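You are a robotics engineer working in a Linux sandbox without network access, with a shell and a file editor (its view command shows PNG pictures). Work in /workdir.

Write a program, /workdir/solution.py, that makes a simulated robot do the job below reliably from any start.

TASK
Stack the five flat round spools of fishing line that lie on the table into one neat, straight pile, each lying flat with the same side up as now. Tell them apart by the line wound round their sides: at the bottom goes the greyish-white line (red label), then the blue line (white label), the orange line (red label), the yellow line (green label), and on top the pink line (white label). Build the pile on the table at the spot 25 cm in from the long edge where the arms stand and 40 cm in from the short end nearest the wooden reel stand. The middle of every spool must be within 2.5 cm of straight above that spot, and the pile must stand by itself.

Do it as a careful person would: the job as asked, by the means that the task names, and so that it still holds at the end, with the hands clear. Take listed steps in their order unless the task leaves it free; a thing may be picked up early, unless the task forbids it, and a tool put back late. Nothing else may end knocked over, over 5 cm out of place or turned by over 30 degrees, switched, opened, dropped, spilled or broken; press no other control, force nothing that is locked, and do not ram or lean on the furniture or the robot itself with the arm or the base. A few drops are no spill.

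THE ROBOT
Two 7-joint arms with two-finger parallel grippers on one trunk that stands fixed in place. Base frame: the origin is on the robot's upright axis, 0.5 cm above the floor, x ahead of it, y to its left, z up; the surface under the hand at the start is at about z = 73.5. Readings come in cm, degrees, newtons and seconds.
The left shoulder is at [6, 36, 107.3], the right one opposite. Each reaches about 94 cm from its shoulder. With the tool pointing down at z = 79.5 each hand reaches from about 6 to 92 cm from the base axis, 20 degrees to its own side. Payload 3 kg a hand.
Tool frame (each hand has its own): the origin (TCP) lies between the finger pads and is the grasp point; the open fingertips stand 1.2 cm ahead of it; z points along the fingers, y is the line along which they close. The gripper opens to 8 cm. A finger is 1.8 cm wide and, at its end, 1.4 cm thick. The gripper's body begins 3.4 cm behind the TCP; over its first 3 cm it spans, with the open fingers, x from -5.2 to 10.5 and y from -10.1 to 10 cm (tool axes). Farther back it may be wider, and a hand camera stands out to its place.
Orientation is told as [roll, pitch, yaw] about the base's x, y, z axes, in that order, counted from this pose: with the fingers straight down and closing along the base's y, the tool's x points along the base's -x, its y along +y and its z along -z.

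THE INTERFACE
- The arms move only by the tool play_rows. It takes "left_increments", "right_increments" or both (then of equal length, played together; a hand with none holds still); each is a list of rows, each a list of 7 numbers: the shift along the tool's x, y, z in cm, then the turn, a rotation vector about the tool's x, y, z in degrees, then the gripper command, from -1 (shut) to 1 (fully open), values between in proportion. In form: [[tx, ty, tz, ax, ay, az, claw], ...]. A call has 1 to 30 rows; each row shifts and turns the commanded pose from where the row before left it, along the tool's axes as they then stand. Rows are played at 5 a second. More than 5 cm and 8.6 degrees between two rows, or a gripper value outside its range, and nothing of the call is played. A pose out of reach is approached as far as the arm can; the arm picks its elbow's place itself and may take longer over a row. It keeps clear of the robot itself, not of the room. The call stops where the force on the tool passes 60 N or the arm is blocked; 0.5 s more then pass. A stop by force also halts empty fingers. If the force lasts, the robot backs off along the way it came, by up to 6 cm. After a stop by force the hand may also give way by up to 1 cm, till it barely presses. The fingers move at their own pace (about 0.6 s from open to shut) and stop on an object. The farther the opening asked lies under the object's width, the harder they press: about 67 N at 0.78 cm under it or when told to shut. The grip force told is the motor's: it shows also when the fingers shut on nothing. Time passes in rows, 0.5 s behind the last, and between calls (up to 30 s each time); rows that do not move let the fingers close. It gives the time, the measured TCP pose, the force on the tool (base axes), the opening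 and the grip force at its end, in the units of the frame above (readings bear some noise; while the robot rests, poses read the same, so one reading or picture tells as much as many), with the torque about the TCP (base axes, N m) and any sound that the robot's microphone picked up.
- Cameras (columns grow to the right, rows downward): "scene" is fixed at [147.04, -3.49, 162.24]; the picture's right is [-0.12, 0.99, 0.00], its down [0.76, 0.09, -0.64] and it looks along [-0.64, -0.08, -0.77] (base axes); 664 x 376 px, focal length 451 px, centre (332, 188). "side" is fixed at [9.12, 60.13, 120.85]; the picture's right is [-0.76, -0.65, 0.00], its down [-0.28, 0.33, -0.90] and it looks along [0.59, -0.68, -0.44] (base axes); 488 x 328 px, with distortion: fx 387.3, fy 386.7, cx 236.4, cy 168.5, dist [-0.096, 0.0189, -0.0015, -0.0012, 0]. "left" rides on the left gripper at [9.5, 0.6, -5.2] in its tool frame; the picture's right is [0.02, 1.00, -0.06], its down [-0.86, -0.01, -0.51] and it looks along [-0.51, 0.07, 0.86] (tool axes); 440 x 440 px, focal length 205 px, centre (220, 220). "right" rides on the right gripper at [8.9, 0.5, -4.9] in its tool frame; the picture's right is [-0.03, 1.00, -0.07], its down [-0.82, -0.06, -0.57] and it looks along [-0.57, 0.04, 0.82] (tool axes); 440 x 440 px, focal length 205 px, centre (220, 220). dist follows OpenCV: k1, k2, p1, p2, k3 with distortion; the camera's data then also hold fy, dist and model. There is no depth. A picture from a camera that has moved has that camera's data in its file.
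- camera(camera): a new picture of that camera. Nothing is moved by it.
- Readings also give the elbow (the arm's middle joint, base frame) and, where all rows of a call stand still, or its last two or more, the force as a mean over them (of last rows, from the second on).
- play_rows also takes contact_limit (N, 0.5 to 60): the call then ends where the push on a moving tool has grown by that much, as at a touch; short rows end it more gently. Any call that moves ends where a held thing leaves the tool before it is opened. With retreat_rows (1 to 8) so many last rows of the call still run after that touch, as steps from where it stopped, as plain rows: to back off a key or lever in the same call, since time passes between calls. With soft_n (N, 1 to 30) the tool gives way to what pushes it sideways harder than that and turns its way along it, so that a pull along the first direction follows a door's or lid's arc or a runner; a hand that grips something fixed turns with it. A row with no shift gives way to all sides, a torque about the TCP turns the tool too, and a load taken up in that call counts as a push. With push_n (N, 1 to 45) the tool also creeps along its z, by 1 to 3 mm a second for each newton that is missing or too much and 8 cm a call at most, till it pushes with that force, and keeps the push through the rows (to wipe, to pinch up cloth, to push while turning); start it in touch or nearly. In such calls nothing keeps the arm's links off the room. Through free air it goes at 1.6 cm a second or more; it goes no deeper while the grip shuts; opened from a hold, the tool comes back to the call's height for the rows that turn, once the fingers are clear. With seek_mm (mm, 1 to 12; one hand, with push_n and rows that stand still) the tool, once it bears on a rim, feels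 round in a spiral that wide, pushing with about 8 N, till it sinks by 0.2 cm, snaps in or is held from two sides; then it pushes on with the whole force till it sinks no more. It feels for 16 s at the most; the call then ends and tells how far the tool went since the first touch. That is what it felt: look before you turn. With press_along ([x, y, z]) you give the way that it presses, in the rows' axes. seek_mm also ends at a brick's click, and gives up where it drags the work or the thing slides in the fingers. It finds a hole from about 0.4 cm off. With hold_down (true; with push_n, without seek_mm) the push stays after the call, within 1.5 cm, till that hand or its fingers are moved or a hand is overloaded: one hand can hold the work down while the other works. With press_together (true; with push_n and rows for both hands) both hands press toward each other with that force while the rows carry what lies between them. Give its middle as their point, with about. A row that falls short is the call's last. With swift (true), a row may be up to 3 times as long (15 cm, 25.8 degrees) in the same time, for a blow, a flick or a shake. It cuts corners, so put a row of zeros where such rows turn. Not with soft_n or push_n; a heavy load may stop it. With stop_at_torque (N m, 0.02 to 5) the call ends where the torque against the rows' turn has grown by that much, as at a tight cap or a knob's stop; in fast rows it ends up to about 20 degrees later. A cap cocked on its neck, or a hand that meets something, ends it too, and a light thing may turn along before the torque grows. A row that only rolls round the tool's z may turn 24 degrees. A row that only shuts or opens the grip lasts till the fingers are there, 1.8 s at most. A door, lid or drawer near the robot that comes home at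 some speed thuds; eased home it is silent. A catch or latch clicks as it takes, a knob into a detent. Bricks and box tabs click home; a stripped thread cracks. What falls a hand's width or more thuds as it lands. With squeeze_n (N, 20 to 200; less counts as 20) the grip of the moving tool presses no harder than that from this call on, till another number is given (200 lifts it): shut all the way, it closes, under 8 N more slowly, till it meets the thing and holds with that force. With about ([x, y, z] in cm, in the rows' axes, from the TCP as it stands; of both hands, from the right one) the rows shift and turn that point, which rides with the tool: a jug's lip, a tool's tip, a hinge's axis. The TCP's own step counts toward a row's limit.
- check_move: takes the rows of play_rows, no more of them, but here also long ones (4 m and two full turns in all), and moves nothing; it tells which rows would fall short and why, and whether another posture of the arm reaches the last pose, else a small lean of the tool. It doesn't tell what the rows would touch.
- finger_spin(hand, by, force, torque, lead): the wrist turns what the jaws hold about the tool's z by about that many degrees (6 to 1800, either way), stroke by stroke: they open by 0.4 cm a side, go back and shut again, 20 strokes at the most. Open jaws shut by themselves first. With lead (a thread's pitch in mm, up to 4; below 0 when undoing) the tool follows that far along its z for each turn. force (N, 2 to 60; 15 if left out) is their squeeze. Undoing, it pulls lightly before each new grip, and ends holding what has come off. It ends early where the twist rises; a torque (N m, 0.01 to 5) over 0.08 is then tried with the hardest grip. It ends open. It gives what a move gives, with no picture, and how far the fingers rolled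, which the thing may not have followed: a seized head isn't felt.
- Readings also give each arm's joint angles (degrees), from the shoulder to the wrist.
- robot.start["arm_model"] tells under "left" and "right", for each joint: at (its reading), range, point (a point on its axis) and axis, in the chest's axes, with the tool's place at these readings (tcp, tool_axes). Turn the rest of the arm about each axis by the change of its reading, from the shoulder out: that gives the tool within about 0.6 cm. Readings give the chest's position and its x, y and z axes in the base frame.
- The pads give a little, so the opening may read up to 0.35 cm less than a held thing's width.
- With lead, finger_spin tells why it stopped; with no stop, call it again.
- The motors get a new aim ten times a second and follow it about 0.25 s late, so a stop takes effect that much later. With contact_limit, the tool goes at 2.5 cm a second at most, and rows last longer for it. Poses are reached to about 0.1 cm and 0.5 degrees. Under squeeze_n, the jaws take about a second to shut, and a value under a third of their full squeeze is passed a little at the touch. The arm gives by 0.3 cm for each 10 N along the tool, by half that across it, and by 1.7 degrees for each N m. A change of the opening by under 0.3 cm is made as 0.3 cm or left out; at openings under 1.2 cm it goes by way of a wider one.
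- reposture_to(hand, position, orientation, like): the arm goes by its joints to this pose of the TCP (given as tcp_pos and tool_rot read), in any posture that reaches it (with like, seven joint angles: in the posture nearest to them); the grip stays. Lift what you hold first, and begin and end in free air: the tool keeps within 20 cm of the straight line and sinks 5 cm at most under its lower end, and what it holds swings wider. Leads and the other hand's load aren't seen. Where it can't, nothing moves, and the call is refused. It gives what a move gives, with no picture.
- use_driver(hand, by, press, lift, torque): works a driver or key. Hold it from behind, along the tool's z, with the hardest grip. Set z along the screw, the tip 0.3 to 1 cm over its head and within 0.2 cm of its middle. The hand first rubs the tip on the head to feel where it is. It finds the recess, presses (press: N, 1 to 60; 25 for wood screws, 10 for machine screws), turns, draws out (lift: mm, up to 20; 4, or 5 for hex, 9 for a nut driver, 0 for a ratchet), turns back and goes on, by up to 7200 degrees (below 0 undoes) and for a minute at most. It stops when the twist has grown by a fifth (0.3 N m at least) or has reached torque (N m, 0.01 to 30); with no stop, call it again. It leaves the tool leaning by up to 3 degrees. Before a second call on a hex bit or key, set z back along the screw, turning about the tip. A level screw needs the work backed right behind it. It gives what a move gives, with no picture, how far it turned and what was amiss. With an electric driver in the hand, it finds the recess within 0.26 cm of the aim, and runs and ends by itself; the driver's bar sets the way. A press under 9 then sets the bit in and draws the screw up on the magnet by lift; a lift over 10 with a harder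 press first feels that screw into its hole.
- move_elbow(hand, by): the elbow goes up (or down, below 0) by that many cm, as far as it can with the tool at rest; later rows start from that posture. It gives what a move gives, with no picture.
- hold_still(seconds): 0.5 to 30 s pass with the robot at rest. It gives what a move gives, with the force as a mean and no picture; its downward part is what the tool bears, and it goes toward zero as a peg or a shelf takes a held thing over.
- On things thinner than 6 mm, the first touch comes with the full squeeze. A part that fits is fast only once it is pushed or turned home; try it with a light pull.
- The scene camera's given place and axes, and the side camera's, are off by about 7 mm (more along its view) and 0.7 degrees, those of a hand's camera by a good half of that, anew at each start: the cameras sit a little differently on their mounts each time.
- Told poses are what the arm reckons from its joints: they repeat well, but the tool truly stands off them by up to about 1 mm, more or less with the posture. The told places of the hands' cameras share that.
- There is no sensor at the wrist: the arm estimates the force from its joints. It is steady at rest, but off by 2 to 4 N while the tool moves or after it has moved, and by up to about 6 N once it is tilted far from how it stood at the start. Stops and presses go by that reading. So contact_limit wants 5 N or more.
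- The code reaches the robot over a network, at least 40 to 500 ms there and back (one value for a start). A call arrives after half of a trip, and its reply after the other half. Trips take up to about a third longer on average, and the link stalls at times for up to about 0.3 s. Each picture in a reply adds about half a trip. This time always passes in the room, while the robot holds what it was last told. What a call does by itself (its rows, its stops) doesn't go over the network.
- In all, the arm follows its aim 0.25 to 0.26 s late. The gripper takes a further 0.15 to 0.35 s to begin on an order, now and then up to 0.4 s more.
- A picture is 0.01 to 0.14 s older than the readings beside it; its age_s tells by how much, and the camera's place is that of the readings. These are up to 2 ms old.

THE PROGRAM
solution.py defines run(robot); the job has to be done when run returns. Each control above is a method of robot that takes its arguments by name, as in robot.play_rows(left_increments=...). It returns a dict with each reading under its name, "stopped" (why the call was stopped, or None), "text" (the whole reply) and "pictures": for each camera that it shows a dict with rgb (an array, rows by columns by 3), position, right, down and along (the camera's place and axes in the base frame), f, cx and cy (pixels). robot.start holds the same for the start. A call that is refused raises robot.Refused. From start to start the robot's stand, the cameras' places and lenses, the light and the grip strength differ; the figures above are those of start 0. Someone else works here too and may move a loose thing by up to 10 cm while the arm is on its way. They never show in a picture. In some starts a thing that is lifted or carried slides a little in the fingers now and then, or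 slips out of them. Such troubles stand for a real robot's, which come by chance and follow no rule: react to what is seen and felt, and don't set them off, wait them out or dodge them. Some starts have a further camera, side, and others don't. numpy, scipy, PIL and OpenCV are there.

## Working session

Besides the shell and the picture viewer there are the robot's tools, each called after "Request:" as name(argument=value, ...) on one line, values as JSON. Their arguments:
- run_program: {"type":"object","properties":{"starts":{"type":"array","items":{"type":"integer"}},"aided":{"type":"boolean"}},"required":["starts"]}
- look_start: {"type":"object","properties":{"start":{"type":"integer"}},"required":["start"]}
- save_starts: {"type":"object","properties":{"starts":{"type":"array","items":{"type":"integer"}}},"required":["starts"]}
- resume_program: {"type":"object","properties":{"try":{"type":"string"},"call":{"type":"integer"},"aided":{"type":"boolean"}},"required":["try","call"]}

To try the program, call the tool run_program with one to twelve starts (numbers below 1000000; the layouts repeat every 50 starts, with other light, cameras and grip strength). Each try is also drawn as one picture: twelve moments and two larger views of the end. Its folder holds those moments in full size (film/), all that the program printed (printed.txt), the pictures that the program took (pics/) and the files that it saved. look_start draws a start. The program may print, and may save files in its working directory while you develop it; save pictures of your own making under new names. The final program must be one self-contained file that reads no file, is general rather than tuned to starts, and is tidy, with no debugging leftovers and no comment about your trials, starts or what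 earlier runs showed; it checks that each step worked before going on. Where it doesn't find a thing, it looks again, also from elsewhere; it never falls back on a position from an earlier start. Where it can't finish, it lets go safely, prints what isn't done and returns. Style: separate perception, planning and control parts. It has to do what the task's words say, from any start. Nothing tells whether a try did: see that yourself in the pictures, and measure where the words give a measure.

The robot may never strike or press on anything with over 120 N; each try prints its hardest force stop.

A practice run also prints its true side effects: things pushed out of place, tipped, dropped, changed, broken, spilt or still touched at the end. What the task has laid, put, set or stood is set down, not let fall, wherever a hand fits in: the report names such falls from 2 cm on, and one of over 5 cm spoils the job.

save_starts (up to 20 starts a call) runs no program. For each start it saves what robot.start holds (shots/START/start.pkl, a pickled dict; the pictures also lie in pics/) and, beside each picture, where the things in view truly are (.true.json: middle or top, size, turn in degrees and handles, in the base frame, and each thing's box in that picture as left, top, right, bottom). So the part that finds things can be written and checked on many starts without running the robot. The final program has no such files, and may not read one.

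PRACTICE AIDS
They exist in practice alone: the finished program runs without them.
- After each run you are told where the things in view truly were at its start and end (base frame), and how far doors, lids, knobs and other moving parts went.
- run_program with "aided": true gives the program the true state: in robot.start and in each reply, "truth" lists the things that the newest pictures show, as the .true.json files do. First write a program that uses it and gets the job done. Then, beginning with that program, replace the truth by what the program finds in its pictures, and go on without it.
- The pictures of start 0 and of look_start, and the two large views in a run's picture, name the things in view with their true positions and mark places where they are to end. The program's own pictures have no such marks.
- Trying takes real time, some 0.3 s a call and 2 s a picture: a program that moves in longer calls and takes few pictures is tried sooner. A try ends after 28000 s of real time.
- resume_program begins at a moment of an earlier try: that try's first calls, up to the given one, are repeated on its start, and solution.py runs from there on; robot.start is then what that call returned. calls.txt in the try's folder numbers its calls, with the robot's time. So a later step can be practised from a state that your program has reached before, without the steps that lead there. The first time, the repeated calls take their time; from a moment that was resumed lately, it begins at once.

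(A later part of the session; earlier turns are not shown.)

```bash
cd /workdir && cat build.sh && wc -l src/*.py && cat src/a_head.py && cat src/d_control.py
```

```text
#!/bin/bash
# build.sh shim|debug|final
cd /workdir/src
case $1 in
 shim) cat a_head.py b_shim.py c_plan.py d_control.py z_debug.py;;
 debug) cat a_head.py b_see.py c_plan.py d_control.py z_debug.py;;
 final) cat a_head.py b_see.py c_plan.py d_control.py;;
esac > /workdir/solution.py
python3 -m py_compile /workdir/solution.py
   62 src/a_head.py
  391 src/b_see.py
   42 src/b_shim.py
  266 src/c_plan.py
  340 src/d_control.py
   68 src/z_debug.py
 1169 total
"""Stack five spools of fishing line on a spot measured from the table's edges.

A spool is wider than a gripper opens, so both hands clasp it from opposite
sides, each with its two fingertips. Where two hands have no room, one hand
first slides the spool into the open by a light press on its top.

Units are cm, degrees and newtons. A hand's pose is (x, y, height over the
table, yaw, lean); yaw is the way its camera faces.
"""
from collections import namedtuple
from contextlib import suppress
from itertools import product

import cv2
import numpy as np
from scipy import ndimage
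from scipy.optimize import least_squares, linear_sum_assignment
from scipy.spatial.transform import Rotation

ORDER = ("greyish-white", "blue", "orange", "yellow", "pink")
FROM_LONG_EDGE, FROM_SHORT_END = 25.0, 40.0

# Rough sizes to begin with; heights and the clasp's width are settled by touch.
RADIUS, ROUGH_THICKNESS, ROUGH_TABLE_Z = 4.5, 2.4, 74.0

SIDE = {"left": 1, "right": -1}
AREA = (np.array([20.0, -75.0]), np.array([110.0, 85.0]))   # corners of the mapped area


class Setback(Exception):
    """A step did not work; the scene has to be looked at again."""


def heading(angle):
    return np.stack([np.cos(np.radians(angle)), np.sin(np.radians(angle))], axis=-1)


def bearing(vectors):
    return np.degrees(np.arctan2(vectors[..., 1], vectors[..., 0]))


def norm(vectors):
    return np.linalg.norm(vectors, axis=-1)


def unit(vectors):
    return vectors / norm(vectors)[..., None]


def grid(low, high, step):
    return np.stack(np.meshgrid(*map(np.arange, low, high, (step, step)), indexing="ij"), axis=-1)


def lifted(xy, z):
    return np.insert(xy, 2, z, axis=-1)


def tool_axes(roll, pitch, yaw):
    turn = Rotation.from_euler("xyz", [roll, pitch, yaw], degrees=True)
    return turn.as_matrix() @ np.diag([-1.0, 1.0, -1.0])


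# ------------------------------------------------------------------- control

ROW_TURN = 8.0
GUARD_FORCE, TOUCH_FORCE = 12.0, 6.0
CLASP_FORCE, SLACK_FORCE, HELD_FORCE = 13.0, 8.0, 4.0
TIGHTEST_GAP = -1.5     # the arms give a little, so the fingertips aim inside the rim
LAST_STOP = 0.7         # of a carried spool over its place, to check and level it
PLAY = 0.2              # left for errors in height, so that the hands do not press on the pile
HOVER = 11.0            # of the TCP over a spool's top, for a close look
SIDE_LOOK = 4.5         # the hands rise this far from a set-down to see the pile's sides
SURVEY_HEIGHT = 39.0
# Viewpoints of the left hand as (x, y, yaw); the right hand mirrors them.
VIEWPOINTS = ((62, 20, -90), (72, 16, -170), (73, 36, -130), (60, 48, -90), (42, 46, -20), (42, 16, 0))
PARKING = (42, 52, 0)
EASY_POSTURE, SHOULDER_DRIFT = [0, 0, 0, 120, 0, 55, 0], 35.0
MAX_STEPS, MAX_SETBACKS = 60, 10     # in all, and for each spool


def mirrored(x, y, yaw):
    return {hand: np.array([x, side * y, SURVEY_HEIGHT, side * yaw, 0.0])
            for hand, side in SIDE.items()}


class Hands:
    """Moves the hands through poses and keeps track of what they were last told."""

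    def __init__(self, robot):
        self.robot = robot
        self.state = robot.start
        self.table_z = ROUGH_TABLE_Z
        self.told = {hand: self.measured(hand) for hand in SIDE}
        self.gap, self.idle_squeeze = OPEN_GAP, 0.0
        self.seat = 0.0     # the hands' errors when they took hold

    def measured(self, hand):
        return np.array(self.state[f"{hand}_tcp_pos"]), tool_axes(*self.state[f"{hand}_tool_rot"])

    def pose(self, hand):
        (x, y, z), axes = self.told[hand]
        yaw = bearing(-axes[:, 0])
        middle = -45 * SIDE[hand]       # of the wrist's range
        yaw = (yaw - middle + 180) % 360 - 180 + middle
        return np.array([x, y, z - self.table_z, yaw, np.degrees(np.arcsin(-axes[2, 0]))])

    def row(self, hand, pose):
        position, axes = self.told[hand]
        self.told[hand] = pose[:3] + [0, 0, self.table_z], tool_axes(0, -pose[4], pose[3])
        shift = axes.T @ (self.told[hand][0] - position)
        turn = Rotation.from_matrix(axes.T @ self.told[hand][1]).as_rotvec(degrees=True)
        return [*shift.tolist(), *turn.tolist(), OPENING / 4 - 1]

    def rows(self, waypoints):
        return {f"{hand}_increments": [self.row(hand, poses[hand]) for poses in waypoints]
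                for hand in waypoints[0]}

    def can_follow(self, waypoints):
        told = dict(self.told)
        answer = self.robot.check_move(**self.rows(waypoints))
        self.told = told
        return "fall short" not in answer["text"]

    def follow(self, waypoints, **options):
        """Plays one row for each waypoint; tells whether the hands got to the last."""
        for first in range(0, len(waypoints), 30):
            try:
                self.state = self.robot.play_rows(**self.rows(waypoints[first:first + 30]), **options)
                stopped = self.state["stopped"]
            except self.robot.Refused:
                stopped = True
            if stopped or any(norm(self.measured(hand)[0] - self.told[hand][0]) > 1.5
                              for hand in waypoints[0]):
                self.told.update({hand: self.measured(hand) for hand in waypoints[0]})
                return False
        return True

    def try_move(self, targets, step=4.0, **options):
        starts = {hand: self.pose(hand) for hand in targets}
        ways = {hand: targets[hand] - starts[hand] for hand in targets}
        count = int(max(max(norm(way[:3]) / step, norm(way[3:]) / ROW_TURN)
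                        for way in ways.values())) + 1
        return self.follow([{hand: starts[hand] + ways[hand] * (i + 1) / count for hand in targets}
                            for i in range(count)], **options)

    def move(self, targets, step=4.0, **options):
        if not self.try_move(targets, step, **options):
            raise Setback("a hand was held up on its way")

    def lower(self, targets, step=2.0):
        self.move(targets, step, contact_limit=GUARD_FORCE)

    def rise(self):
        """Takes the hands straight up to where they pass over everything."""
        low = {hand: self.pose(hand) for hand in SIDE if self.pose(hand)[2] < TRAVEL_HEIGHT - 1}
        if low:
            self.move(at_height(low, TRAVEL_HEIGHT), 3.0)

    def travel(self, targets):
        """Goes up, across and, feeling for anything in the way, down."""
        self.rise()
        if all(pose[2] >= TRAVEL_HEIGHT for pose in targets.values()):
            self.move(targets)
        else:
            self.move({**mirrored(*PARKING), **at_height(targets, TRAVEL_HEIGHT)})
            self.lower(targets)

    def unwind(self):
        """Turns back a shoulder that has drifted round; the hands must be high up."""
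        for hand in SIDE:
            if abs(self.state[f"{hand}_joint angles"][0]) > SHOULDER_DRIFT:
                with suppress(self.robot.Refused):
                    self.state = self.robot.reposture_to(
                        hand=hand, position=self.state[f"{hand}_tcp_pos"],
                        orientation=self.state[f"{hand}_tool_rot"], like=EASY_POSTURE)
                self.told[hand] = self.measured(hand)

    def touch(self, hand, expected, doubt):
        """Lowers the fingertips onto a surface and gives its height."""
        here = {hand: self.pose(hand)}
        drop = tip_drop(here[hand][4])
        self.lower(at_height(here, expected + drop + doubt))
        if self.try_move(at_height(here, expected + drop - doubt), 0.1, contact_limit=TOUCH_FORCE):
            raise Setback("the fingers did not meet the surface")
        return self.pose(hand)[2] - drop

    def middle(self):
        """The clasping hands' middle as (x, y, height, axis)."""
        return (self.pose("left") + self.pose("right"))[:4] / 2

    def squeeze(self):
        """The force with which the clasping hands are pushed apart."""
        apart = np.subtract(self.state["left_force"], self.state["right_force"])
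        return apart[:2] @ heading(self.middle()[3] + 90) / 2 - self.idle_squeeze

    def errors(self):
        return np.array([self.measured(hand)[0] - self.told[hand][0] for hand in SIDE])

    def true_up(self):
        """Has the next move make up for the clasping hands being off centre or off level."""
        errors = self.errors() - self.seat
        for hand, too_high in zip(SIDE, errors[:, 2]):
            position, axes = self.told[hand]
            self.told[hand] = position + [*errors.mean(axis=0)[:2], too_high], axes

    def tighten(self):
        """Brings the hands together till they press firmly; tells whether they do."""
        middle = self.middle()
        while self.squeeze() < CLASP_FORCE and self.gap > TIGHTEST_GAP + 0.1:
            self.gap = min(self.gap - 0.2, -0.5)
            self.try_move(clasp(middle[:2], *middle[2:], self.gap), 0.21)
        return self.squeeze() >= CLASP_FORCE

    def take_hold(self):
        """Clasps what lies between the open hands; tells whether there was anything."""
        self.idle_squeeze += self.squeeze()
        firm = self.tighten()
        self.seat = self.errors()[:, 2]
        return firm

    def still_hold(self):
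        """Tightens a clasp that has slackened; tells whether the spool is still in it."""
        if self.squeeze() < SLACK_FORCE:
            self.tighten()
        return self.squeeze() > HELD_FORCE

    def bear(self, centre, height, axis, step, **options):
        """Moves the clasping hands as one; tells whether they arrived."""
        start, end = self.middle(), np.array([*centre, height, axis])
        count = int(max(norm((end - start)[:3]) / step, abs(axis - start[3]) / 3)) + 2
        return self.follow([clasp(at[:2], at[2], at[3], self.gap)
                            for at in np.linspace(start, end, count)[1:]], **options)

    def put_back(self, route):
        for stop in reversed(route):
            self.bear(*stop, 0.6)

    def let_go(self):
        poses = {hand: self.pose(hand) for hand in SIDE}
        for pose in poses.values():
            pose[:2] -= (OPEN_GAP - self.gap) * heading(pose[3])
        self.try_move(poses, 0.3)
        self.gap, self.seat = OPEN_GAP, 0.0


def at_height(poses, height):
    return {hand: np.array([*pose[:2], height, *pose[3:]]) for hand, pose in poses.items()}


class Job:
    """Looks, plans and acts, one checked step at a time."""

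    def __init__(self, robot):
        self.robot = robot
        self.hands = Hands(robot)
        self.scene = None
        self.planners = []
        self.touched = False
        self.failed_clasps = []

    def look(self, hands=tuple(SIDE)):
        return [View(hand, self.robot.camera(camera=hand)["pictures"][hand], self.hands.measured(hand)[1])
                for hand in hands]

    def survey(self, offset):
        """Finds the table, the spools and whatever else stands about."""
        views = []
        for x, y, yaw in VIEWPOINTS:
            self.hands.travel(mirrored(x - offset, y + offset, yaw))
            views += self.look()
        self.scene = scene = self.scene or Scene(views)
        self.hands.table_z = scene.table_z
        if not scene.update(views):
            raise Setback("not every spool can be seen lying flat")
        maps = map_heights(views, scene.table_z, scene.table, scene.centres)
        self.planners = [Planner(scene.table, heights) for heights in maps]

    def review(self):
        """Looks down on the pile and the loose spools; tells whether all were seen."""
        x, y = self.scene.table.goal
        poses = mirrored(x - 8, 18, -30)
        self.hands.travel({hand: pose + [0, y, 0, 0, 0] for hand, pose in poses.items()})
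        return self.scene.update(self.look())

    def approach(self, index, poses_over):
        """Hovers over a spool until a close look finds it right under the hands."""
        self.hands.travel(poses_over(self.scene.centres[index]))
        if self.scene.close_look(index, self.look(tuple(poses_over(self.scene.centres[index])))) > 1.2:
            raise Setback(f"the {ORDER[index]} spool has moved")
        return self.scene.centres[index].copy()

    def press(self, index, hand, yaw, lean=0, offset=0):
        """Sets one hand's fingertips on top of a spool and gives the top's height."""
        top = self.scene.thickness
        hover = top + HOVER + 4
        centre = self.approach(index, lambda xy: {hand: fingers_on(xy + offset, hover, yaw, lean)})
        self.hands.lower({hand: fingers_on(centre + offset, top + 4, yaw, lean)})
        return self.hands.touch(hand, top, 0.7 if self.touched else 1.5)

    def feel_heights(self):
        """Touches a spool's top and the bare table."""
        index, hand, yaw, bare = self.planners[0].touches(self.scene.others(None))
        top = self.press(index, hand, yaw, 0)
        self.hands.travel({hand: fingers_on(bare, 4.0, yaw, 0)})
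        table = self.hands.touch(hand, top - ROUGH_THICKNESS, 1.0)
        if abs(top - table - ROUGH_THICKNESS) > 0.5:
            raise Setback("the heights felt do not fit a spool")
        self.scene.settle_heights(table, top)
        self.hands.table_z = self.scene.table_z
        self.touched = True

    def slide(self, index, slide):
        """Draws a spool over the table under one hand's fingertips."""
        top = self.press(index, slide.hand, slide.yaw, slide.lean, slide.offset)
        end = fingers_on(slide.to + slide.offset, top - 0.2, slide.yaw, slide.lean)
        self.hands.move(at_height({slide.hand: self.hands.pose(slide.hand)}, end[2]))
        self.hands.move({slide.hand: end}, 1.0, contact_limit=20)
        self.scene.centres[index] = slide.to

    def carry(self, index, carry):
        """Clasps a spool between both hands, carries it over and sets it down."""
        hands, scene, name = self.hands, self.scene, ORDER[index]
        axis, goal = carry.pick_axis, carry.to
        hover = scene.top(index) + HOVER
        centre = self.approach(index, lambda xy: clasp(xy, hover, axis, OPEN_GAP))
        low = scene.top(index) - scene.thickness + CLASP_HEIGHT
        high = carry.height + CLASP_HEIGHT
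        down = carry.level * scene.thickness + CLASP_HEIGHT
        route = [(centre, low, axis), (centre, high, axis),
                 (goal, high, carry.place_axis), (goal, down + LAST_STOP, carry.place_axis)]
        self.failed_clasps.append((centre, axis))
        if not hands.can_follow([clasp(*stop, TIGHTEST_GAP) for stop in route]):
            raise Setback(f"the arms cannot carry the {name} spool that way")
        hands.lower(clasp(centre, low + 2.5, axis, OPEN_GAP))
        hands.true_up()
        hands.lower(clasp(centre, low, axis, OPEN_GAP), 0.2)
        try:
            if not hands.take_hold():
                raise Setback(f"the {name} spool was not between the hands")
            for leg, step in enumerate((1.0, 1.2, 0.4)):
                arrived = hands.bear(*route[leg + 1], step)
                if not hands.still_hold():
                    raise Setback(f"the {name} spool slipped out")
                if not arrived:
                    hands.put_back(route[:leg + 1])
                    raise Setback(f"the {name} spool was held up and put back")
            if carry.level > 0 and not scene.pile_reaches(carry.level - 1, self.look()):
                hands.put_back(route)
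                raise Setback(f"the {name} spool had nothing to rest on and was put back")
            hands.true_up()
            hands.bear(goal, down + PLAY, carry.place_axis, 0.1, contact_limit=TOUCH_FORCE)
        finally:
            hands.let_go()
        self.failed_clasps.pop()
        scene.centres[index], scene.levels[index] = goal, carry.level
        if carry.level > 0:
            hands.move(clasp(goal, down + SIDE_LOOK, carry.place_axis, OPEN_GAP), 2.0)
            scene.side_look(carry.level, self.look())

    def step(self):
        """Does the next thing that brings the lowest missing spool nearer to its place."""
        index, move = next_move(self.planners, self.scene, self.failed_clasps)
        if isinstance(move, Carry):
            self.carry(index, move)
        else:
            self.slide(index, move)

    def work(self):
        """Builds the pile; gives what is left undone, or None."""
        setbacks, highest, trouble = 0, 0, "it took too many moves"
        for _ in range(MAX_STEPS):
            try:
                if not self.planners or not self.review():
                    self.survey(2.0 * (setbacks % 3))
                if self.scene.stacked() == len(ORDER):
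                    return None
                if self.scene.stacked() > highest:
                    setbacks, highest = 0, self.scene.stacked()
                self.hands.unwind()
                if self.touched:
                    self.step()
                else:
                    self.feel_heights()
            except Setback as setback:
                print("Looking again:", setback)
                setbacks, trouble = setbacks + 1, setback
                if setbacks == MAX_SETBACKS:
                    break
                if setbacks % 2 == 0:
                    self.planners = []
        done = self.scene.stacked() if self.scene else 0
        return f"not on the pile: {', '.join(ORDER[done:])} ({trouble})"


def run(robot):
    job = Job(robot)
    undone = job.work()
    if undone:
        job.hands.try_move(at_height({hand: job.hands.pose(hand) for hand in SIDE}, SURVEY_HEIGHT))
        print("Not finished;", undone)
    else:
        print("All five spools are stacked on the spot.")
```

```bash
cd /workdir && cat src/b_see.py
```

```text
# ---------------------------------------------------------------- perception

PIXEL = 0.2             # of the pictures that are laid flat on the spools' tops
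HOLE_RADIUS, LABEL_RADIUS, LINE_RADIUS = 0.6, 3.8, 4.0
TABLE_COLOUR = np.array([1.1, 1.0, 0.82])
GREY, RED, GREEN = (1.0, 0.98, 0.92), (1.0, 0.42, 0.33), (0.75, 1.0, 0.7)
BLUE, ORANGE, YELLOW, PINK = (0.48, 0.7, 1.0), (1.0, 0.5, 0.22), (1.0, 1.0, 0.28), (1.0, 0.58, 0.66)
LINE_COLOURS = unit(np.array([GREY, BLUE, ORANGE, YELLOW, PINK]))
LABEL_COLOURS = unit(np.array([RED, GREY, RED, GREEN, GREY]))
TALLEST = 26            # things are mapped up to this height
LOW = 5                 # the likely height of a broad thing that hides no table
EDGE_ROUNDING = 0.35    # the table reaches this far beyond its flat top
SHADOW_WIDTH = 2.5      # of the shade round a spool's foot
FINGER_ANGLE = 49.0     # beyond this angle from the tool's axis a camera sees its own hand

Find = namedtuple("Find", "centre level cost")      # cost: of taking it for each spool of ORDER
CERTAIN = 9.0           # taken off the cost of what surely is a spool


class View:
    """A picture from a hand's camera, with its geometry."""

    def __init__(self, hand, picture, hand_axes):
        self.hand, self.hand_axes = hand, hand_axes
        self.raw = self.rgb = np.asarray(picture["rgb"], np.float32)
        self.focal, self.middle = picture["f"], np.array([picture["cx"], picture["cy"]]) - 0.5
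        self.told = (np.array(picture["position"]),
                     np.column_stack([picture[name] for name in ("right", "down", "along")]))
        self.position, self.axes = self.told

    def correct(self, mount):
        """Allows for the camera's shift and turn on its bracket, given in the tool frame."""
        self.position = self.told[0] + self.hand_axes @ mount[:3]
        turn = Rotation.from_rotvec(self.hand_axes @ mount[3:], degrees=True)
        self.axes = turn.as_matrix() @ self.told[1]

    def project(self, points):
        ahead = (points - self.position) @ self.axes
        return self.middle + self.focal * ahead[..., :2] / np.maximum(ahead[..., 2:], 1e-2)

    def sample(self, points, image=None):
        """The picture's values at a 2-D array of points, and which points are in view."""
        pixels = self.project(points).astype(np.float32)
        inside = (np.abs(pixels - self.middle) < self.middle - 1).all(axis=-1)
        sine, cosine = heading(90 - FINGER_ANGLE)
        clear = (points - self.position) @ (self.hand_axes @ [cosine, 0, sine]) > 0
        values = cv2.remap(self.rgb if image is None else image, pixels, None, cv2.INTER_LINEAR,
                           borderMode=cv2.BORDER_REPLICATE)
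        return values, inside & clear


def ring_mean(image, inner, outer, pattern=np.ones_like):
    """The mean over a ring round each pixel, weighted by a pattern of twice the angle."""
    span = (np.ceil(outer / PIXEL) + 1) * PIXEL
    offsets = grid([-span] * 2, [span + PIXEL / 2] * 2, PIXEL)
    ring = np.clip(np.minimum(norm(offsets) - inner, outer - norm(offsets)) / PIXEL + 0.5, 0, 1)
    kernel = ring * pattern(2 * np.arctan2(offsets[..., 1], offsets[..., 0])) / ring.sum()
    return cv2.filter2D(np.float32(image), -1, kernel)


def find_discs(view, z, low, high):
    """The centres of spool tops at the height z: each a round rim about a dark hole."""
    cells = grid(low, high, PIXEL)
    flat, seen = view.sample(lifted(cells, z))
    smooth = cv2.GaussianBlur(flat, (0, 0), 1.0)
    du, dv = (np.gradient(smooth, PIXEL, axis=axis) for axis in (0, 1))
    strength = (du ** 2 + dv ** 2).sum(axis=-1) + 0.04
    rim = (LABEL_RADIUS - 0.3, RADIUS + 0.1)
    roundness = (ring_mean(seen * (du ** 2 - dv ** 2).sum(axis=-1) / strength, *rim, np.cos)
                 + ring_mean(seen * (2 * du * dv).sum(axis=-1) / strength, *rim, np.sin))
    light = np.log(flat.max(axis=-1) + 0.05)
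    hole = ring_mean(light, HOLE_RADIUS + 0.1, HOLE_RADIUS + 0.5) - ring_mean(light, -1, HOLE_RADIUS)
    score = seen * np.maximum(roundness, 0) * np.sqrt(np.maximum(hole, 0))
    peaks = score == ndimage.maximum_filter(score, int(2 * RADIUS / PIXEL))
    return cells[peaks & seen & (roundness > 0.35) & (hole > 0.15)]


def find_spools(views, z, window, spread, least):
    """Discs on which at least so many views agree, the best seen first.

    Each is a list of sightings (view, centre).
    """
    sightings = [(view, centre) for view in views for centre in find_discs(view, z, *window)]
    groups = []
    while sightings:
        centres = np.array([centre for _, centre in sightings])
        near = norm(centres[:, None] - centres) < spread
        members = near[near.sum(axis=1).argmax()]
        if members.sum() < least:
            break
        groups.append([sighting for sighting, member in zip(sightings, members) if member])
        apart = norm(centres - centre_of(groups[-1])) > 1.5 * RADIUS
        sightings = [sighting for sighting, keep in zip(sightings, apart) if keep]
    return groups


def centre_of(sightings):
    return np.median([centre for _, centre in sightings], axis=0)


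def agreement(sightings):
    return sum(1 - norm(centre - centre_of(sightings)) for _, centre in sightings)


def near_side(view, centre, half_angle):
    """A fan of directions from a spool's centre toward a camera."""
    return heading(bearing(view.position[:2] - centre) + np.arange(-half_angle, half_angle + 1, 5))


def line_band(view, centre, z):
    """The colour of a spool's line and how many pixels wide it looks; 0 if it cannot be made out."""
    away = view.position - [*centre, z]
    # The top flange hides the upper part of the line.
    band = ROUGH_THICKNESS - 0.5 - (RADIUS - LINE_RADIUS) * away[2] / (norm(away[:2]) + 0.1)
    width = band * view.focal * norm(away[:2]) / norm(away) ** 2
    arc = centre + LINE_RADIUS * near_side(view, centre, 40)
    colours, seen = view.sample(lifted(arc[None], z - ROUGH_THICKNESS + 0.25 + band / 2))
    return np.median(colours[0], axis=0), width if width > 2 and seen.all() else 0.0


def line_mismatch(sightings, z):
    """How unlike each line of ORDER the line of a spool is."""
    bands = [line_band(view, centre, z) for view, centre in sightings]
    line = sum(width ** 2 * colour for colour, width in bands)
    return norm(LINE_COLOURS - unit(line)) if line.any() else np.full(len(ORDER), 0.2)


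def mismatch(sightings, z):
    """How unlike each spool of ORDER a disc is, by its line and by its label."""
    ring = np.array([1.8, 2.4, 3.0])[:, None, None] * heading(np.arange(0, 360, 10))
    samples = [view.sample(lifted(centre + ring, z)) for view, centre in sightings]
    labels = [np.median(colours[seen], axis=0) for colours, seen in samples]
    least_glare = sorted(labels, key=sum)[len(labels) // 4]
    return line_mismatch(sightings, z) + 0.5 * norm(LABEL_COLOURS - unit(least_glare + 0.01))


def covered_centre(views, index, expected, underside):
    """Where a spool lies under others, by the edge between its line and its lower flange."""
    centres = expected + grid((-4, -4), (4.1, 4.1), 0.2).reshape(-1, 1, 2)
    score = 0.0
    for view in views:
        arc = near_side(view, expected, 60)
        line = view.sample(lifted(centres + LINE_RADIUS * arc, underside + 0.55))[0] + 0.05
        flange = view.sample(lifted(centres + (RADIUS - 0.2) * arc, underside + 0.2))[0] + 0.05
        alike = np.maximum(1 - norm(unit(line) - LINE_COLOURS[index]) / 0.4, 0)
        score += (alike * np.minimum(norm(np.log(line / flange)), 1)).mean(axis=1)
    return centres[score.argmax(), 0]


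def side_contrast(view, centre, z):
    """How much the colour varies down the near side of a spool; little if there is only table."""
    arc = centre + RADIUS * near_side(view, centre, 30)
    colours, _ = view.sample(np.array([lifted(arc, z - depth) for depth in np.arange(0, 3.5, 0.1)]))
    return np.ptp(np.log(colours + 0.05), axis=0).max(axis=-1).min()


def calibrate(groups, z):
    """The cameras' mount errors and the tops' height that make all sightings agree."""
    sightings = [(index, view, view.project(lifted(centre, z)))
                 for index, group in enumerate(groups) for view, centre in group]

    def unpack(values):
        return dict(zip(SIDE, values[:12].reshape(2, 6))), values[12], values[13:].reshape(-1, 2)

    def errors(values):
        mounts, top, centres = unpack(values)
        misses = []
        for index, view, pixel in sightings:
            view.correct(mounts[view.hand])
            misses.extend(view.project(np.append(centres[index], top)) - pixel)
        return np.concatenate([np.divide(misses, 0.6), values[:12] / 0.3])

    guess = np.concatenate([np.zeros(12), [z], *map(centre_of, groups)])
    return unpack(least_squares(errors, guess, loss="soft_l1", f_scale=2.0, max_nfev=15).x)[:2]


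def table_colour(views):
    """The table's colour as one camera shows it."""
    samples = [view.sample(lifted(grid((48, -30), (75, 45), 1.0), ROUGH_TABLE_Z)) for view in views]
    return np.median(np.concatenate([colours[seen] for colours, seen in samples]), axis=0)


def without_specks(mask, least):
    patches, _ = ndimage.label(mask)
    return mask & (np.bincount(patches.ravel())[patches] >= least)


def table_mask(view):
    """1 where a picture shows bare table: a large, even stretch of its tint, in light or shade."""
    colour = np.log(cv2.GaussianBlur(view.rgb, (0, 0), 1.2) / TABLE_COLOUR + 0.02)
    light = colour.mean(axis=-1)
    alike = (norm(colour - light[..., None]) < 0.075) & (light > -0.7) & (light < 0.45)
    even = np.hypot(*np.gradient(light)) < 0.032
    return np.float32(without_specks(ndimage.binary_opening(alike & even, iterations=3), 600))


class Table:
    """The table's corner at the arms' long edge and the short end within their reach."""

    def __init__(self, views, z):
        step = 0.25
        cells = grid(*AREA, step)
        colours, seen = map(np.array, zip(*[view.sample(lifted(cells, z)) for view in views]))
        tints = ((colours[..., :2] - colours[..., 2:]) / (TABLE_COLOUR[:2] - TABLE_COLOUR[2])).min(axis=-1)
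        tint = np.ma.median(np.ma.array(tints.clip(0, 1.2), mask=~seen), axis=0).filled(0)
        slope = np.stack(np.gradient(ndimage.gaussian_filter(tint, 1.5), step), axis=-1)
        slope /= ndimage.maximum_filter(norm(slope), 9)[..., None] + 0.1
        known = ndimage.binary_erosion(seen.any(axis=0), iterations=6)
        points, slope = cells[known], slope[known] * step ** 2

        def border(inward, among):
            """Length and offset of the longest straight border with the table on its inward side."""
            counts, bins = np.histogram(points[among] @ inward, 2400, (-120, 120),
                                        weights=slope[among] @ inward)
            lengths = ndimage.gaussian_filter1d(counts, 3) * 14
            return lengths.max(), bins[lengths.argmax()] - EDGE_ROUNDING

        steep = norm(slope) > 0.25 * step ** 2
        angle = max(np.arange(-25, 25, 0.1), key=lambda angle: border(heading(angle), steep)[0])
        self.inward = heading(angle)
        long_length, long_offset = border(self.inward, steep)
        front = steep & (np.abs(points @ self.inward - long_offset - 18) < 18)
        self.along = max(heading(angle + np.array([90, -90])), key=lambda way: border(way, front)[0])
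        short_length, short_offset = border(self.along, front)
        if long_length < 40 or short_length < 15:
            raise Setback("the table's edges were not found")
        self.corner = long_offset * self.inward + short_offset * self.along
        self.goal = self.corner + FROM_LONG_EDGE * self.inward + FROM_SHORT_END * self.along

    def inset(self, xy):
        return np.minimum((xy - self.corner) @ self.inward, (xy - self.corner) @ self.along)


def map_heights(views, z, table, spool_centres):
    """The height of other things for each square cm of AREA: at worst, and as is likely.

    Space is empty where a camera sees bare table through it, unless several others
    find bare table hidden by it. What is not empty counts if it stands on the table
    or hides it so. Little can be seen through over a broad thing, which is likely
    to be low wherever it does not hide the table.
    """
    cells = grid(*AREA, 1.0)
    tops = np.arange(1, TALLEST + 1)
    masks = [table_mask(view) for view in views]
    clear, hiding = np.zeros((2, len(tops), *cells.shape[:2]), int)
    for i, height in enumerate(tops - 0.5):
        open_table = ndimage.binary_erosion(clear[0] > 0)
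        for view, mask in zip(views, masks):
            bare, seen = view.sample(lifted(cells, z + height), mask)
            behind = cells + (cells - view.position[:2]) * height / (view.position[2] - z - height)
            clear[i] += seen & (bare > 0.9) & (table.inset(behind) > 0)
            hiding[i] += seen & (bare < 0.1) & ndimage.map_coordinates(
                open_table, np.moveaxis(behind - AREA[0], -1, 0), order=0)
    solid = clear <= hiding // 3
    support = np.cumsum(np.where(solid, 1, -3), axis=0)
    standing = tops[support.argmax(axis=0)] * (support.max(axis=0) > 0) * (table.inset(cells) > 2)
    evident = (tops[:, None, None] * without_specks(solid & (hiding >= 3), 12)).max(axis=0)
    broad = ndimage.binary_dilation(ndimage.distance_transform_edt(standing) > 7, iterations=16)
    likely = np.where(broad, np.minimum(standing, LOW), standing)
    off_spools = norm(cells[:, :, None] - spool_centres).min(axis=-1) > RADIUS + SHADOW_WIDTH
    return [levelled(np.maximum(heights, evident) * off_spools) for heights in (standing, likely)]


def levelled(heights):
    """Takes each thing to be as tall as its tallest part nearby."""
    heights = heights * without_specks(heights > 0, 5)
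    return np.where(heights > 2, ndimage.maximum_filter(heights, 7), heights)


class Scene:
    """What is known of the cameras, the table and the spools; begins with a round of views."""

    def __init__(self, views):
        self.gains = {hand: TABLE_COLOUR / table_colour([view for view in views if view.hand == hand])
                      for hand in SIDE}
        self.mounts = {hand: np.zeros(6) for hand in SIDE}
        self.thickness = ROUGH_THICKNESS
        self.prepare(views)
        groups = find_spools(views, ROUGH_TABLE_Z + self.thickness, AREA, 2.5, 3)[:len(ORDER)]
        if len(groups) < 3:
            raise Setback("the spools were not found")
        self.mounts, top = calibrate(groups, ROUGH_TABLE_Z + self.thickness)
        self.table_z = top - self.thickness
        self.prepare(views)
        self.table = Table(views, self.table_z)
        self.centres = np.zeros((len(ORDER), 2))
        self.levels = np.zeros(len(ORDER), int)

    def prepare(self, views):
        for view in views:
            view.correct(self.mounts[view.hand])
            view.rgb = np.float32(view.raw * self.gains[view.hand])

    def settle_heights(self, table, top):
        """Takes the heights that were felt in place of those that were seen."""
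        for mount in self.mounts.values():
            mount[2] -= top - self.thickness
        self.table_z += table
        self.thickness = top - table

    def top(self, index):
        return (self.levels[index] + 1) * self.thickness

    def others(self, index):
        return [(self.centres[i], self.top(i)) for i in range(len(ORDER)) if i != index]

    def stacked(self):
        """How many spools, from the bottom up, are in their places."""
        placed = (self.levels == np.arange(len(ORDER))) & (norm(self.centres - self.table.goal) < 0.9)
        return int(np.cumprod(placed).sum())

    def loose(self):
        """The spools that lie by themselves on the table and are not yet in their place."""
        piled = self.centres[self.levels > 0]
        return [i for i in range(self.stacked(), len(ORDER))
                if (norm(piled - self.centres[i]) > 1.5 * RADIUS).all()]

    def top_z(self, level):
        return self.table_z + (level + 1) * self.thickness

    def spool_near(self, views, centre, level):
        """The sightings of a spool that lies flat at that level over that point, if any."""
        least = max(min(len(views), 2), len(views) // 3)
        groups = find_spools(views, self.top_z(level), (centre - 11, centre + 11), 1.2, least)
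        return next((group for group in groups if norm(centre_of(group) - centre) < RADIUS), [])

    def piled_spools(self, views):
        """What lies on the goal, from the bottom up, if it is more than one spool."""
        tops = [self.spool_near(views, self.table.goal, level)
                for level in range(min(self.levels.max() + 2, len(ORDER)))]
        level = int(np.argmax([agreement(top) for top in tops]))
        if level == 0:
            return []
        beneath = [(view, self.table.goal) for view in views]
        costs = [line_mismatch(beneath, self.top_z(i)) for i in range(level)]
        costs.append(mismatch(tops[level], self.top_z(level)))
        return [Find(centre_of(tops[level]), i, cost - CERTAIN) for i, cost in enumerate(costs)]

    def loose_spools(self, views):
        """What may be spools lying on the table itself."""
        finds = []
        for group in find_spools(views, self.top_z(0), AREA, 1.2, 1):
            centre = centre_of(group)
            sure = len(group) > 1 or norm(self.centres - centre).min() < 1.5
            if sure and self.table.inset(centre) > 0:
                finds.append(Find(centre, 0, mismatch(group, self.top_z(0)) - 0.07 * len(group)))
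        return finds

    def update(self, views):
        """Works out which spool is where; tells whether all are accounted for."""
        self.prepare(views)
        goal, pile = self.table.goal, self.piled_spools(views)
        finds = pile + [find for find in self.loose_spools(views)
                        if not pile or norm(find.centre - goal) > 1.8 * RADIUS]
        if len(finds) < len(ORDER):
            return False
        centres, levels, costs = map(np.array, zip(*finds))
        moved = norm(self.centres[:, None] - centres) + 5 * np.abs(self.levels[:, None] - levels)
        chosen = linear_sum_assignment(costs.T + 0.015 * np.minimum(moved, 12))[1]
        still_covered = (chosen < len(pile) - 1) & (levels[chosen] == self.levels)
        self.centres = np.where(still_covered[:, None], self.centres, centres[chosen])
        self.levels = levels[chosen]
        return True

    def side_look(self, level, views):
        """Measures the pile's spools under that level with cameras close beside it."""
        self.prepare(views)
        for index in range(level):
            self.centres[index] = covered_centre(views, index, self.table.goal, self.top_z(index))

    def pile_reaches(self, level, views):
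        """Whether cameras close beside the goal see a spool there at that level."""
        self.prepare(views)
        return all(side_contrast(view, self.table.goal, self.top_z(level)) > 0.5 for view in views)

    def close_look(self, index, views):
        """Measures a spool from nearby, makes sure of its colours and gives how far off it was."""
        self.prepare(views)
        group = self.spool_near(views, self.centres[index], self.levels[index])
        if not group:
            return np.inf
        moved = norm(centre_of(group) - self.centres[index])
        self.centres[index] = centre_of(group)
        cost = mismatch(group, self.top_z(self.levels[index]))
        other = int(cost.argmin())
        mistaken = len(group) > 1 and cost[other] < cost[index] - 0.15
        if mistaken and {index, other} <= set(self.loose()):
            self.centres[[index, other]] = self.centres[[other, index]]
            return np.inf
        return moved
```

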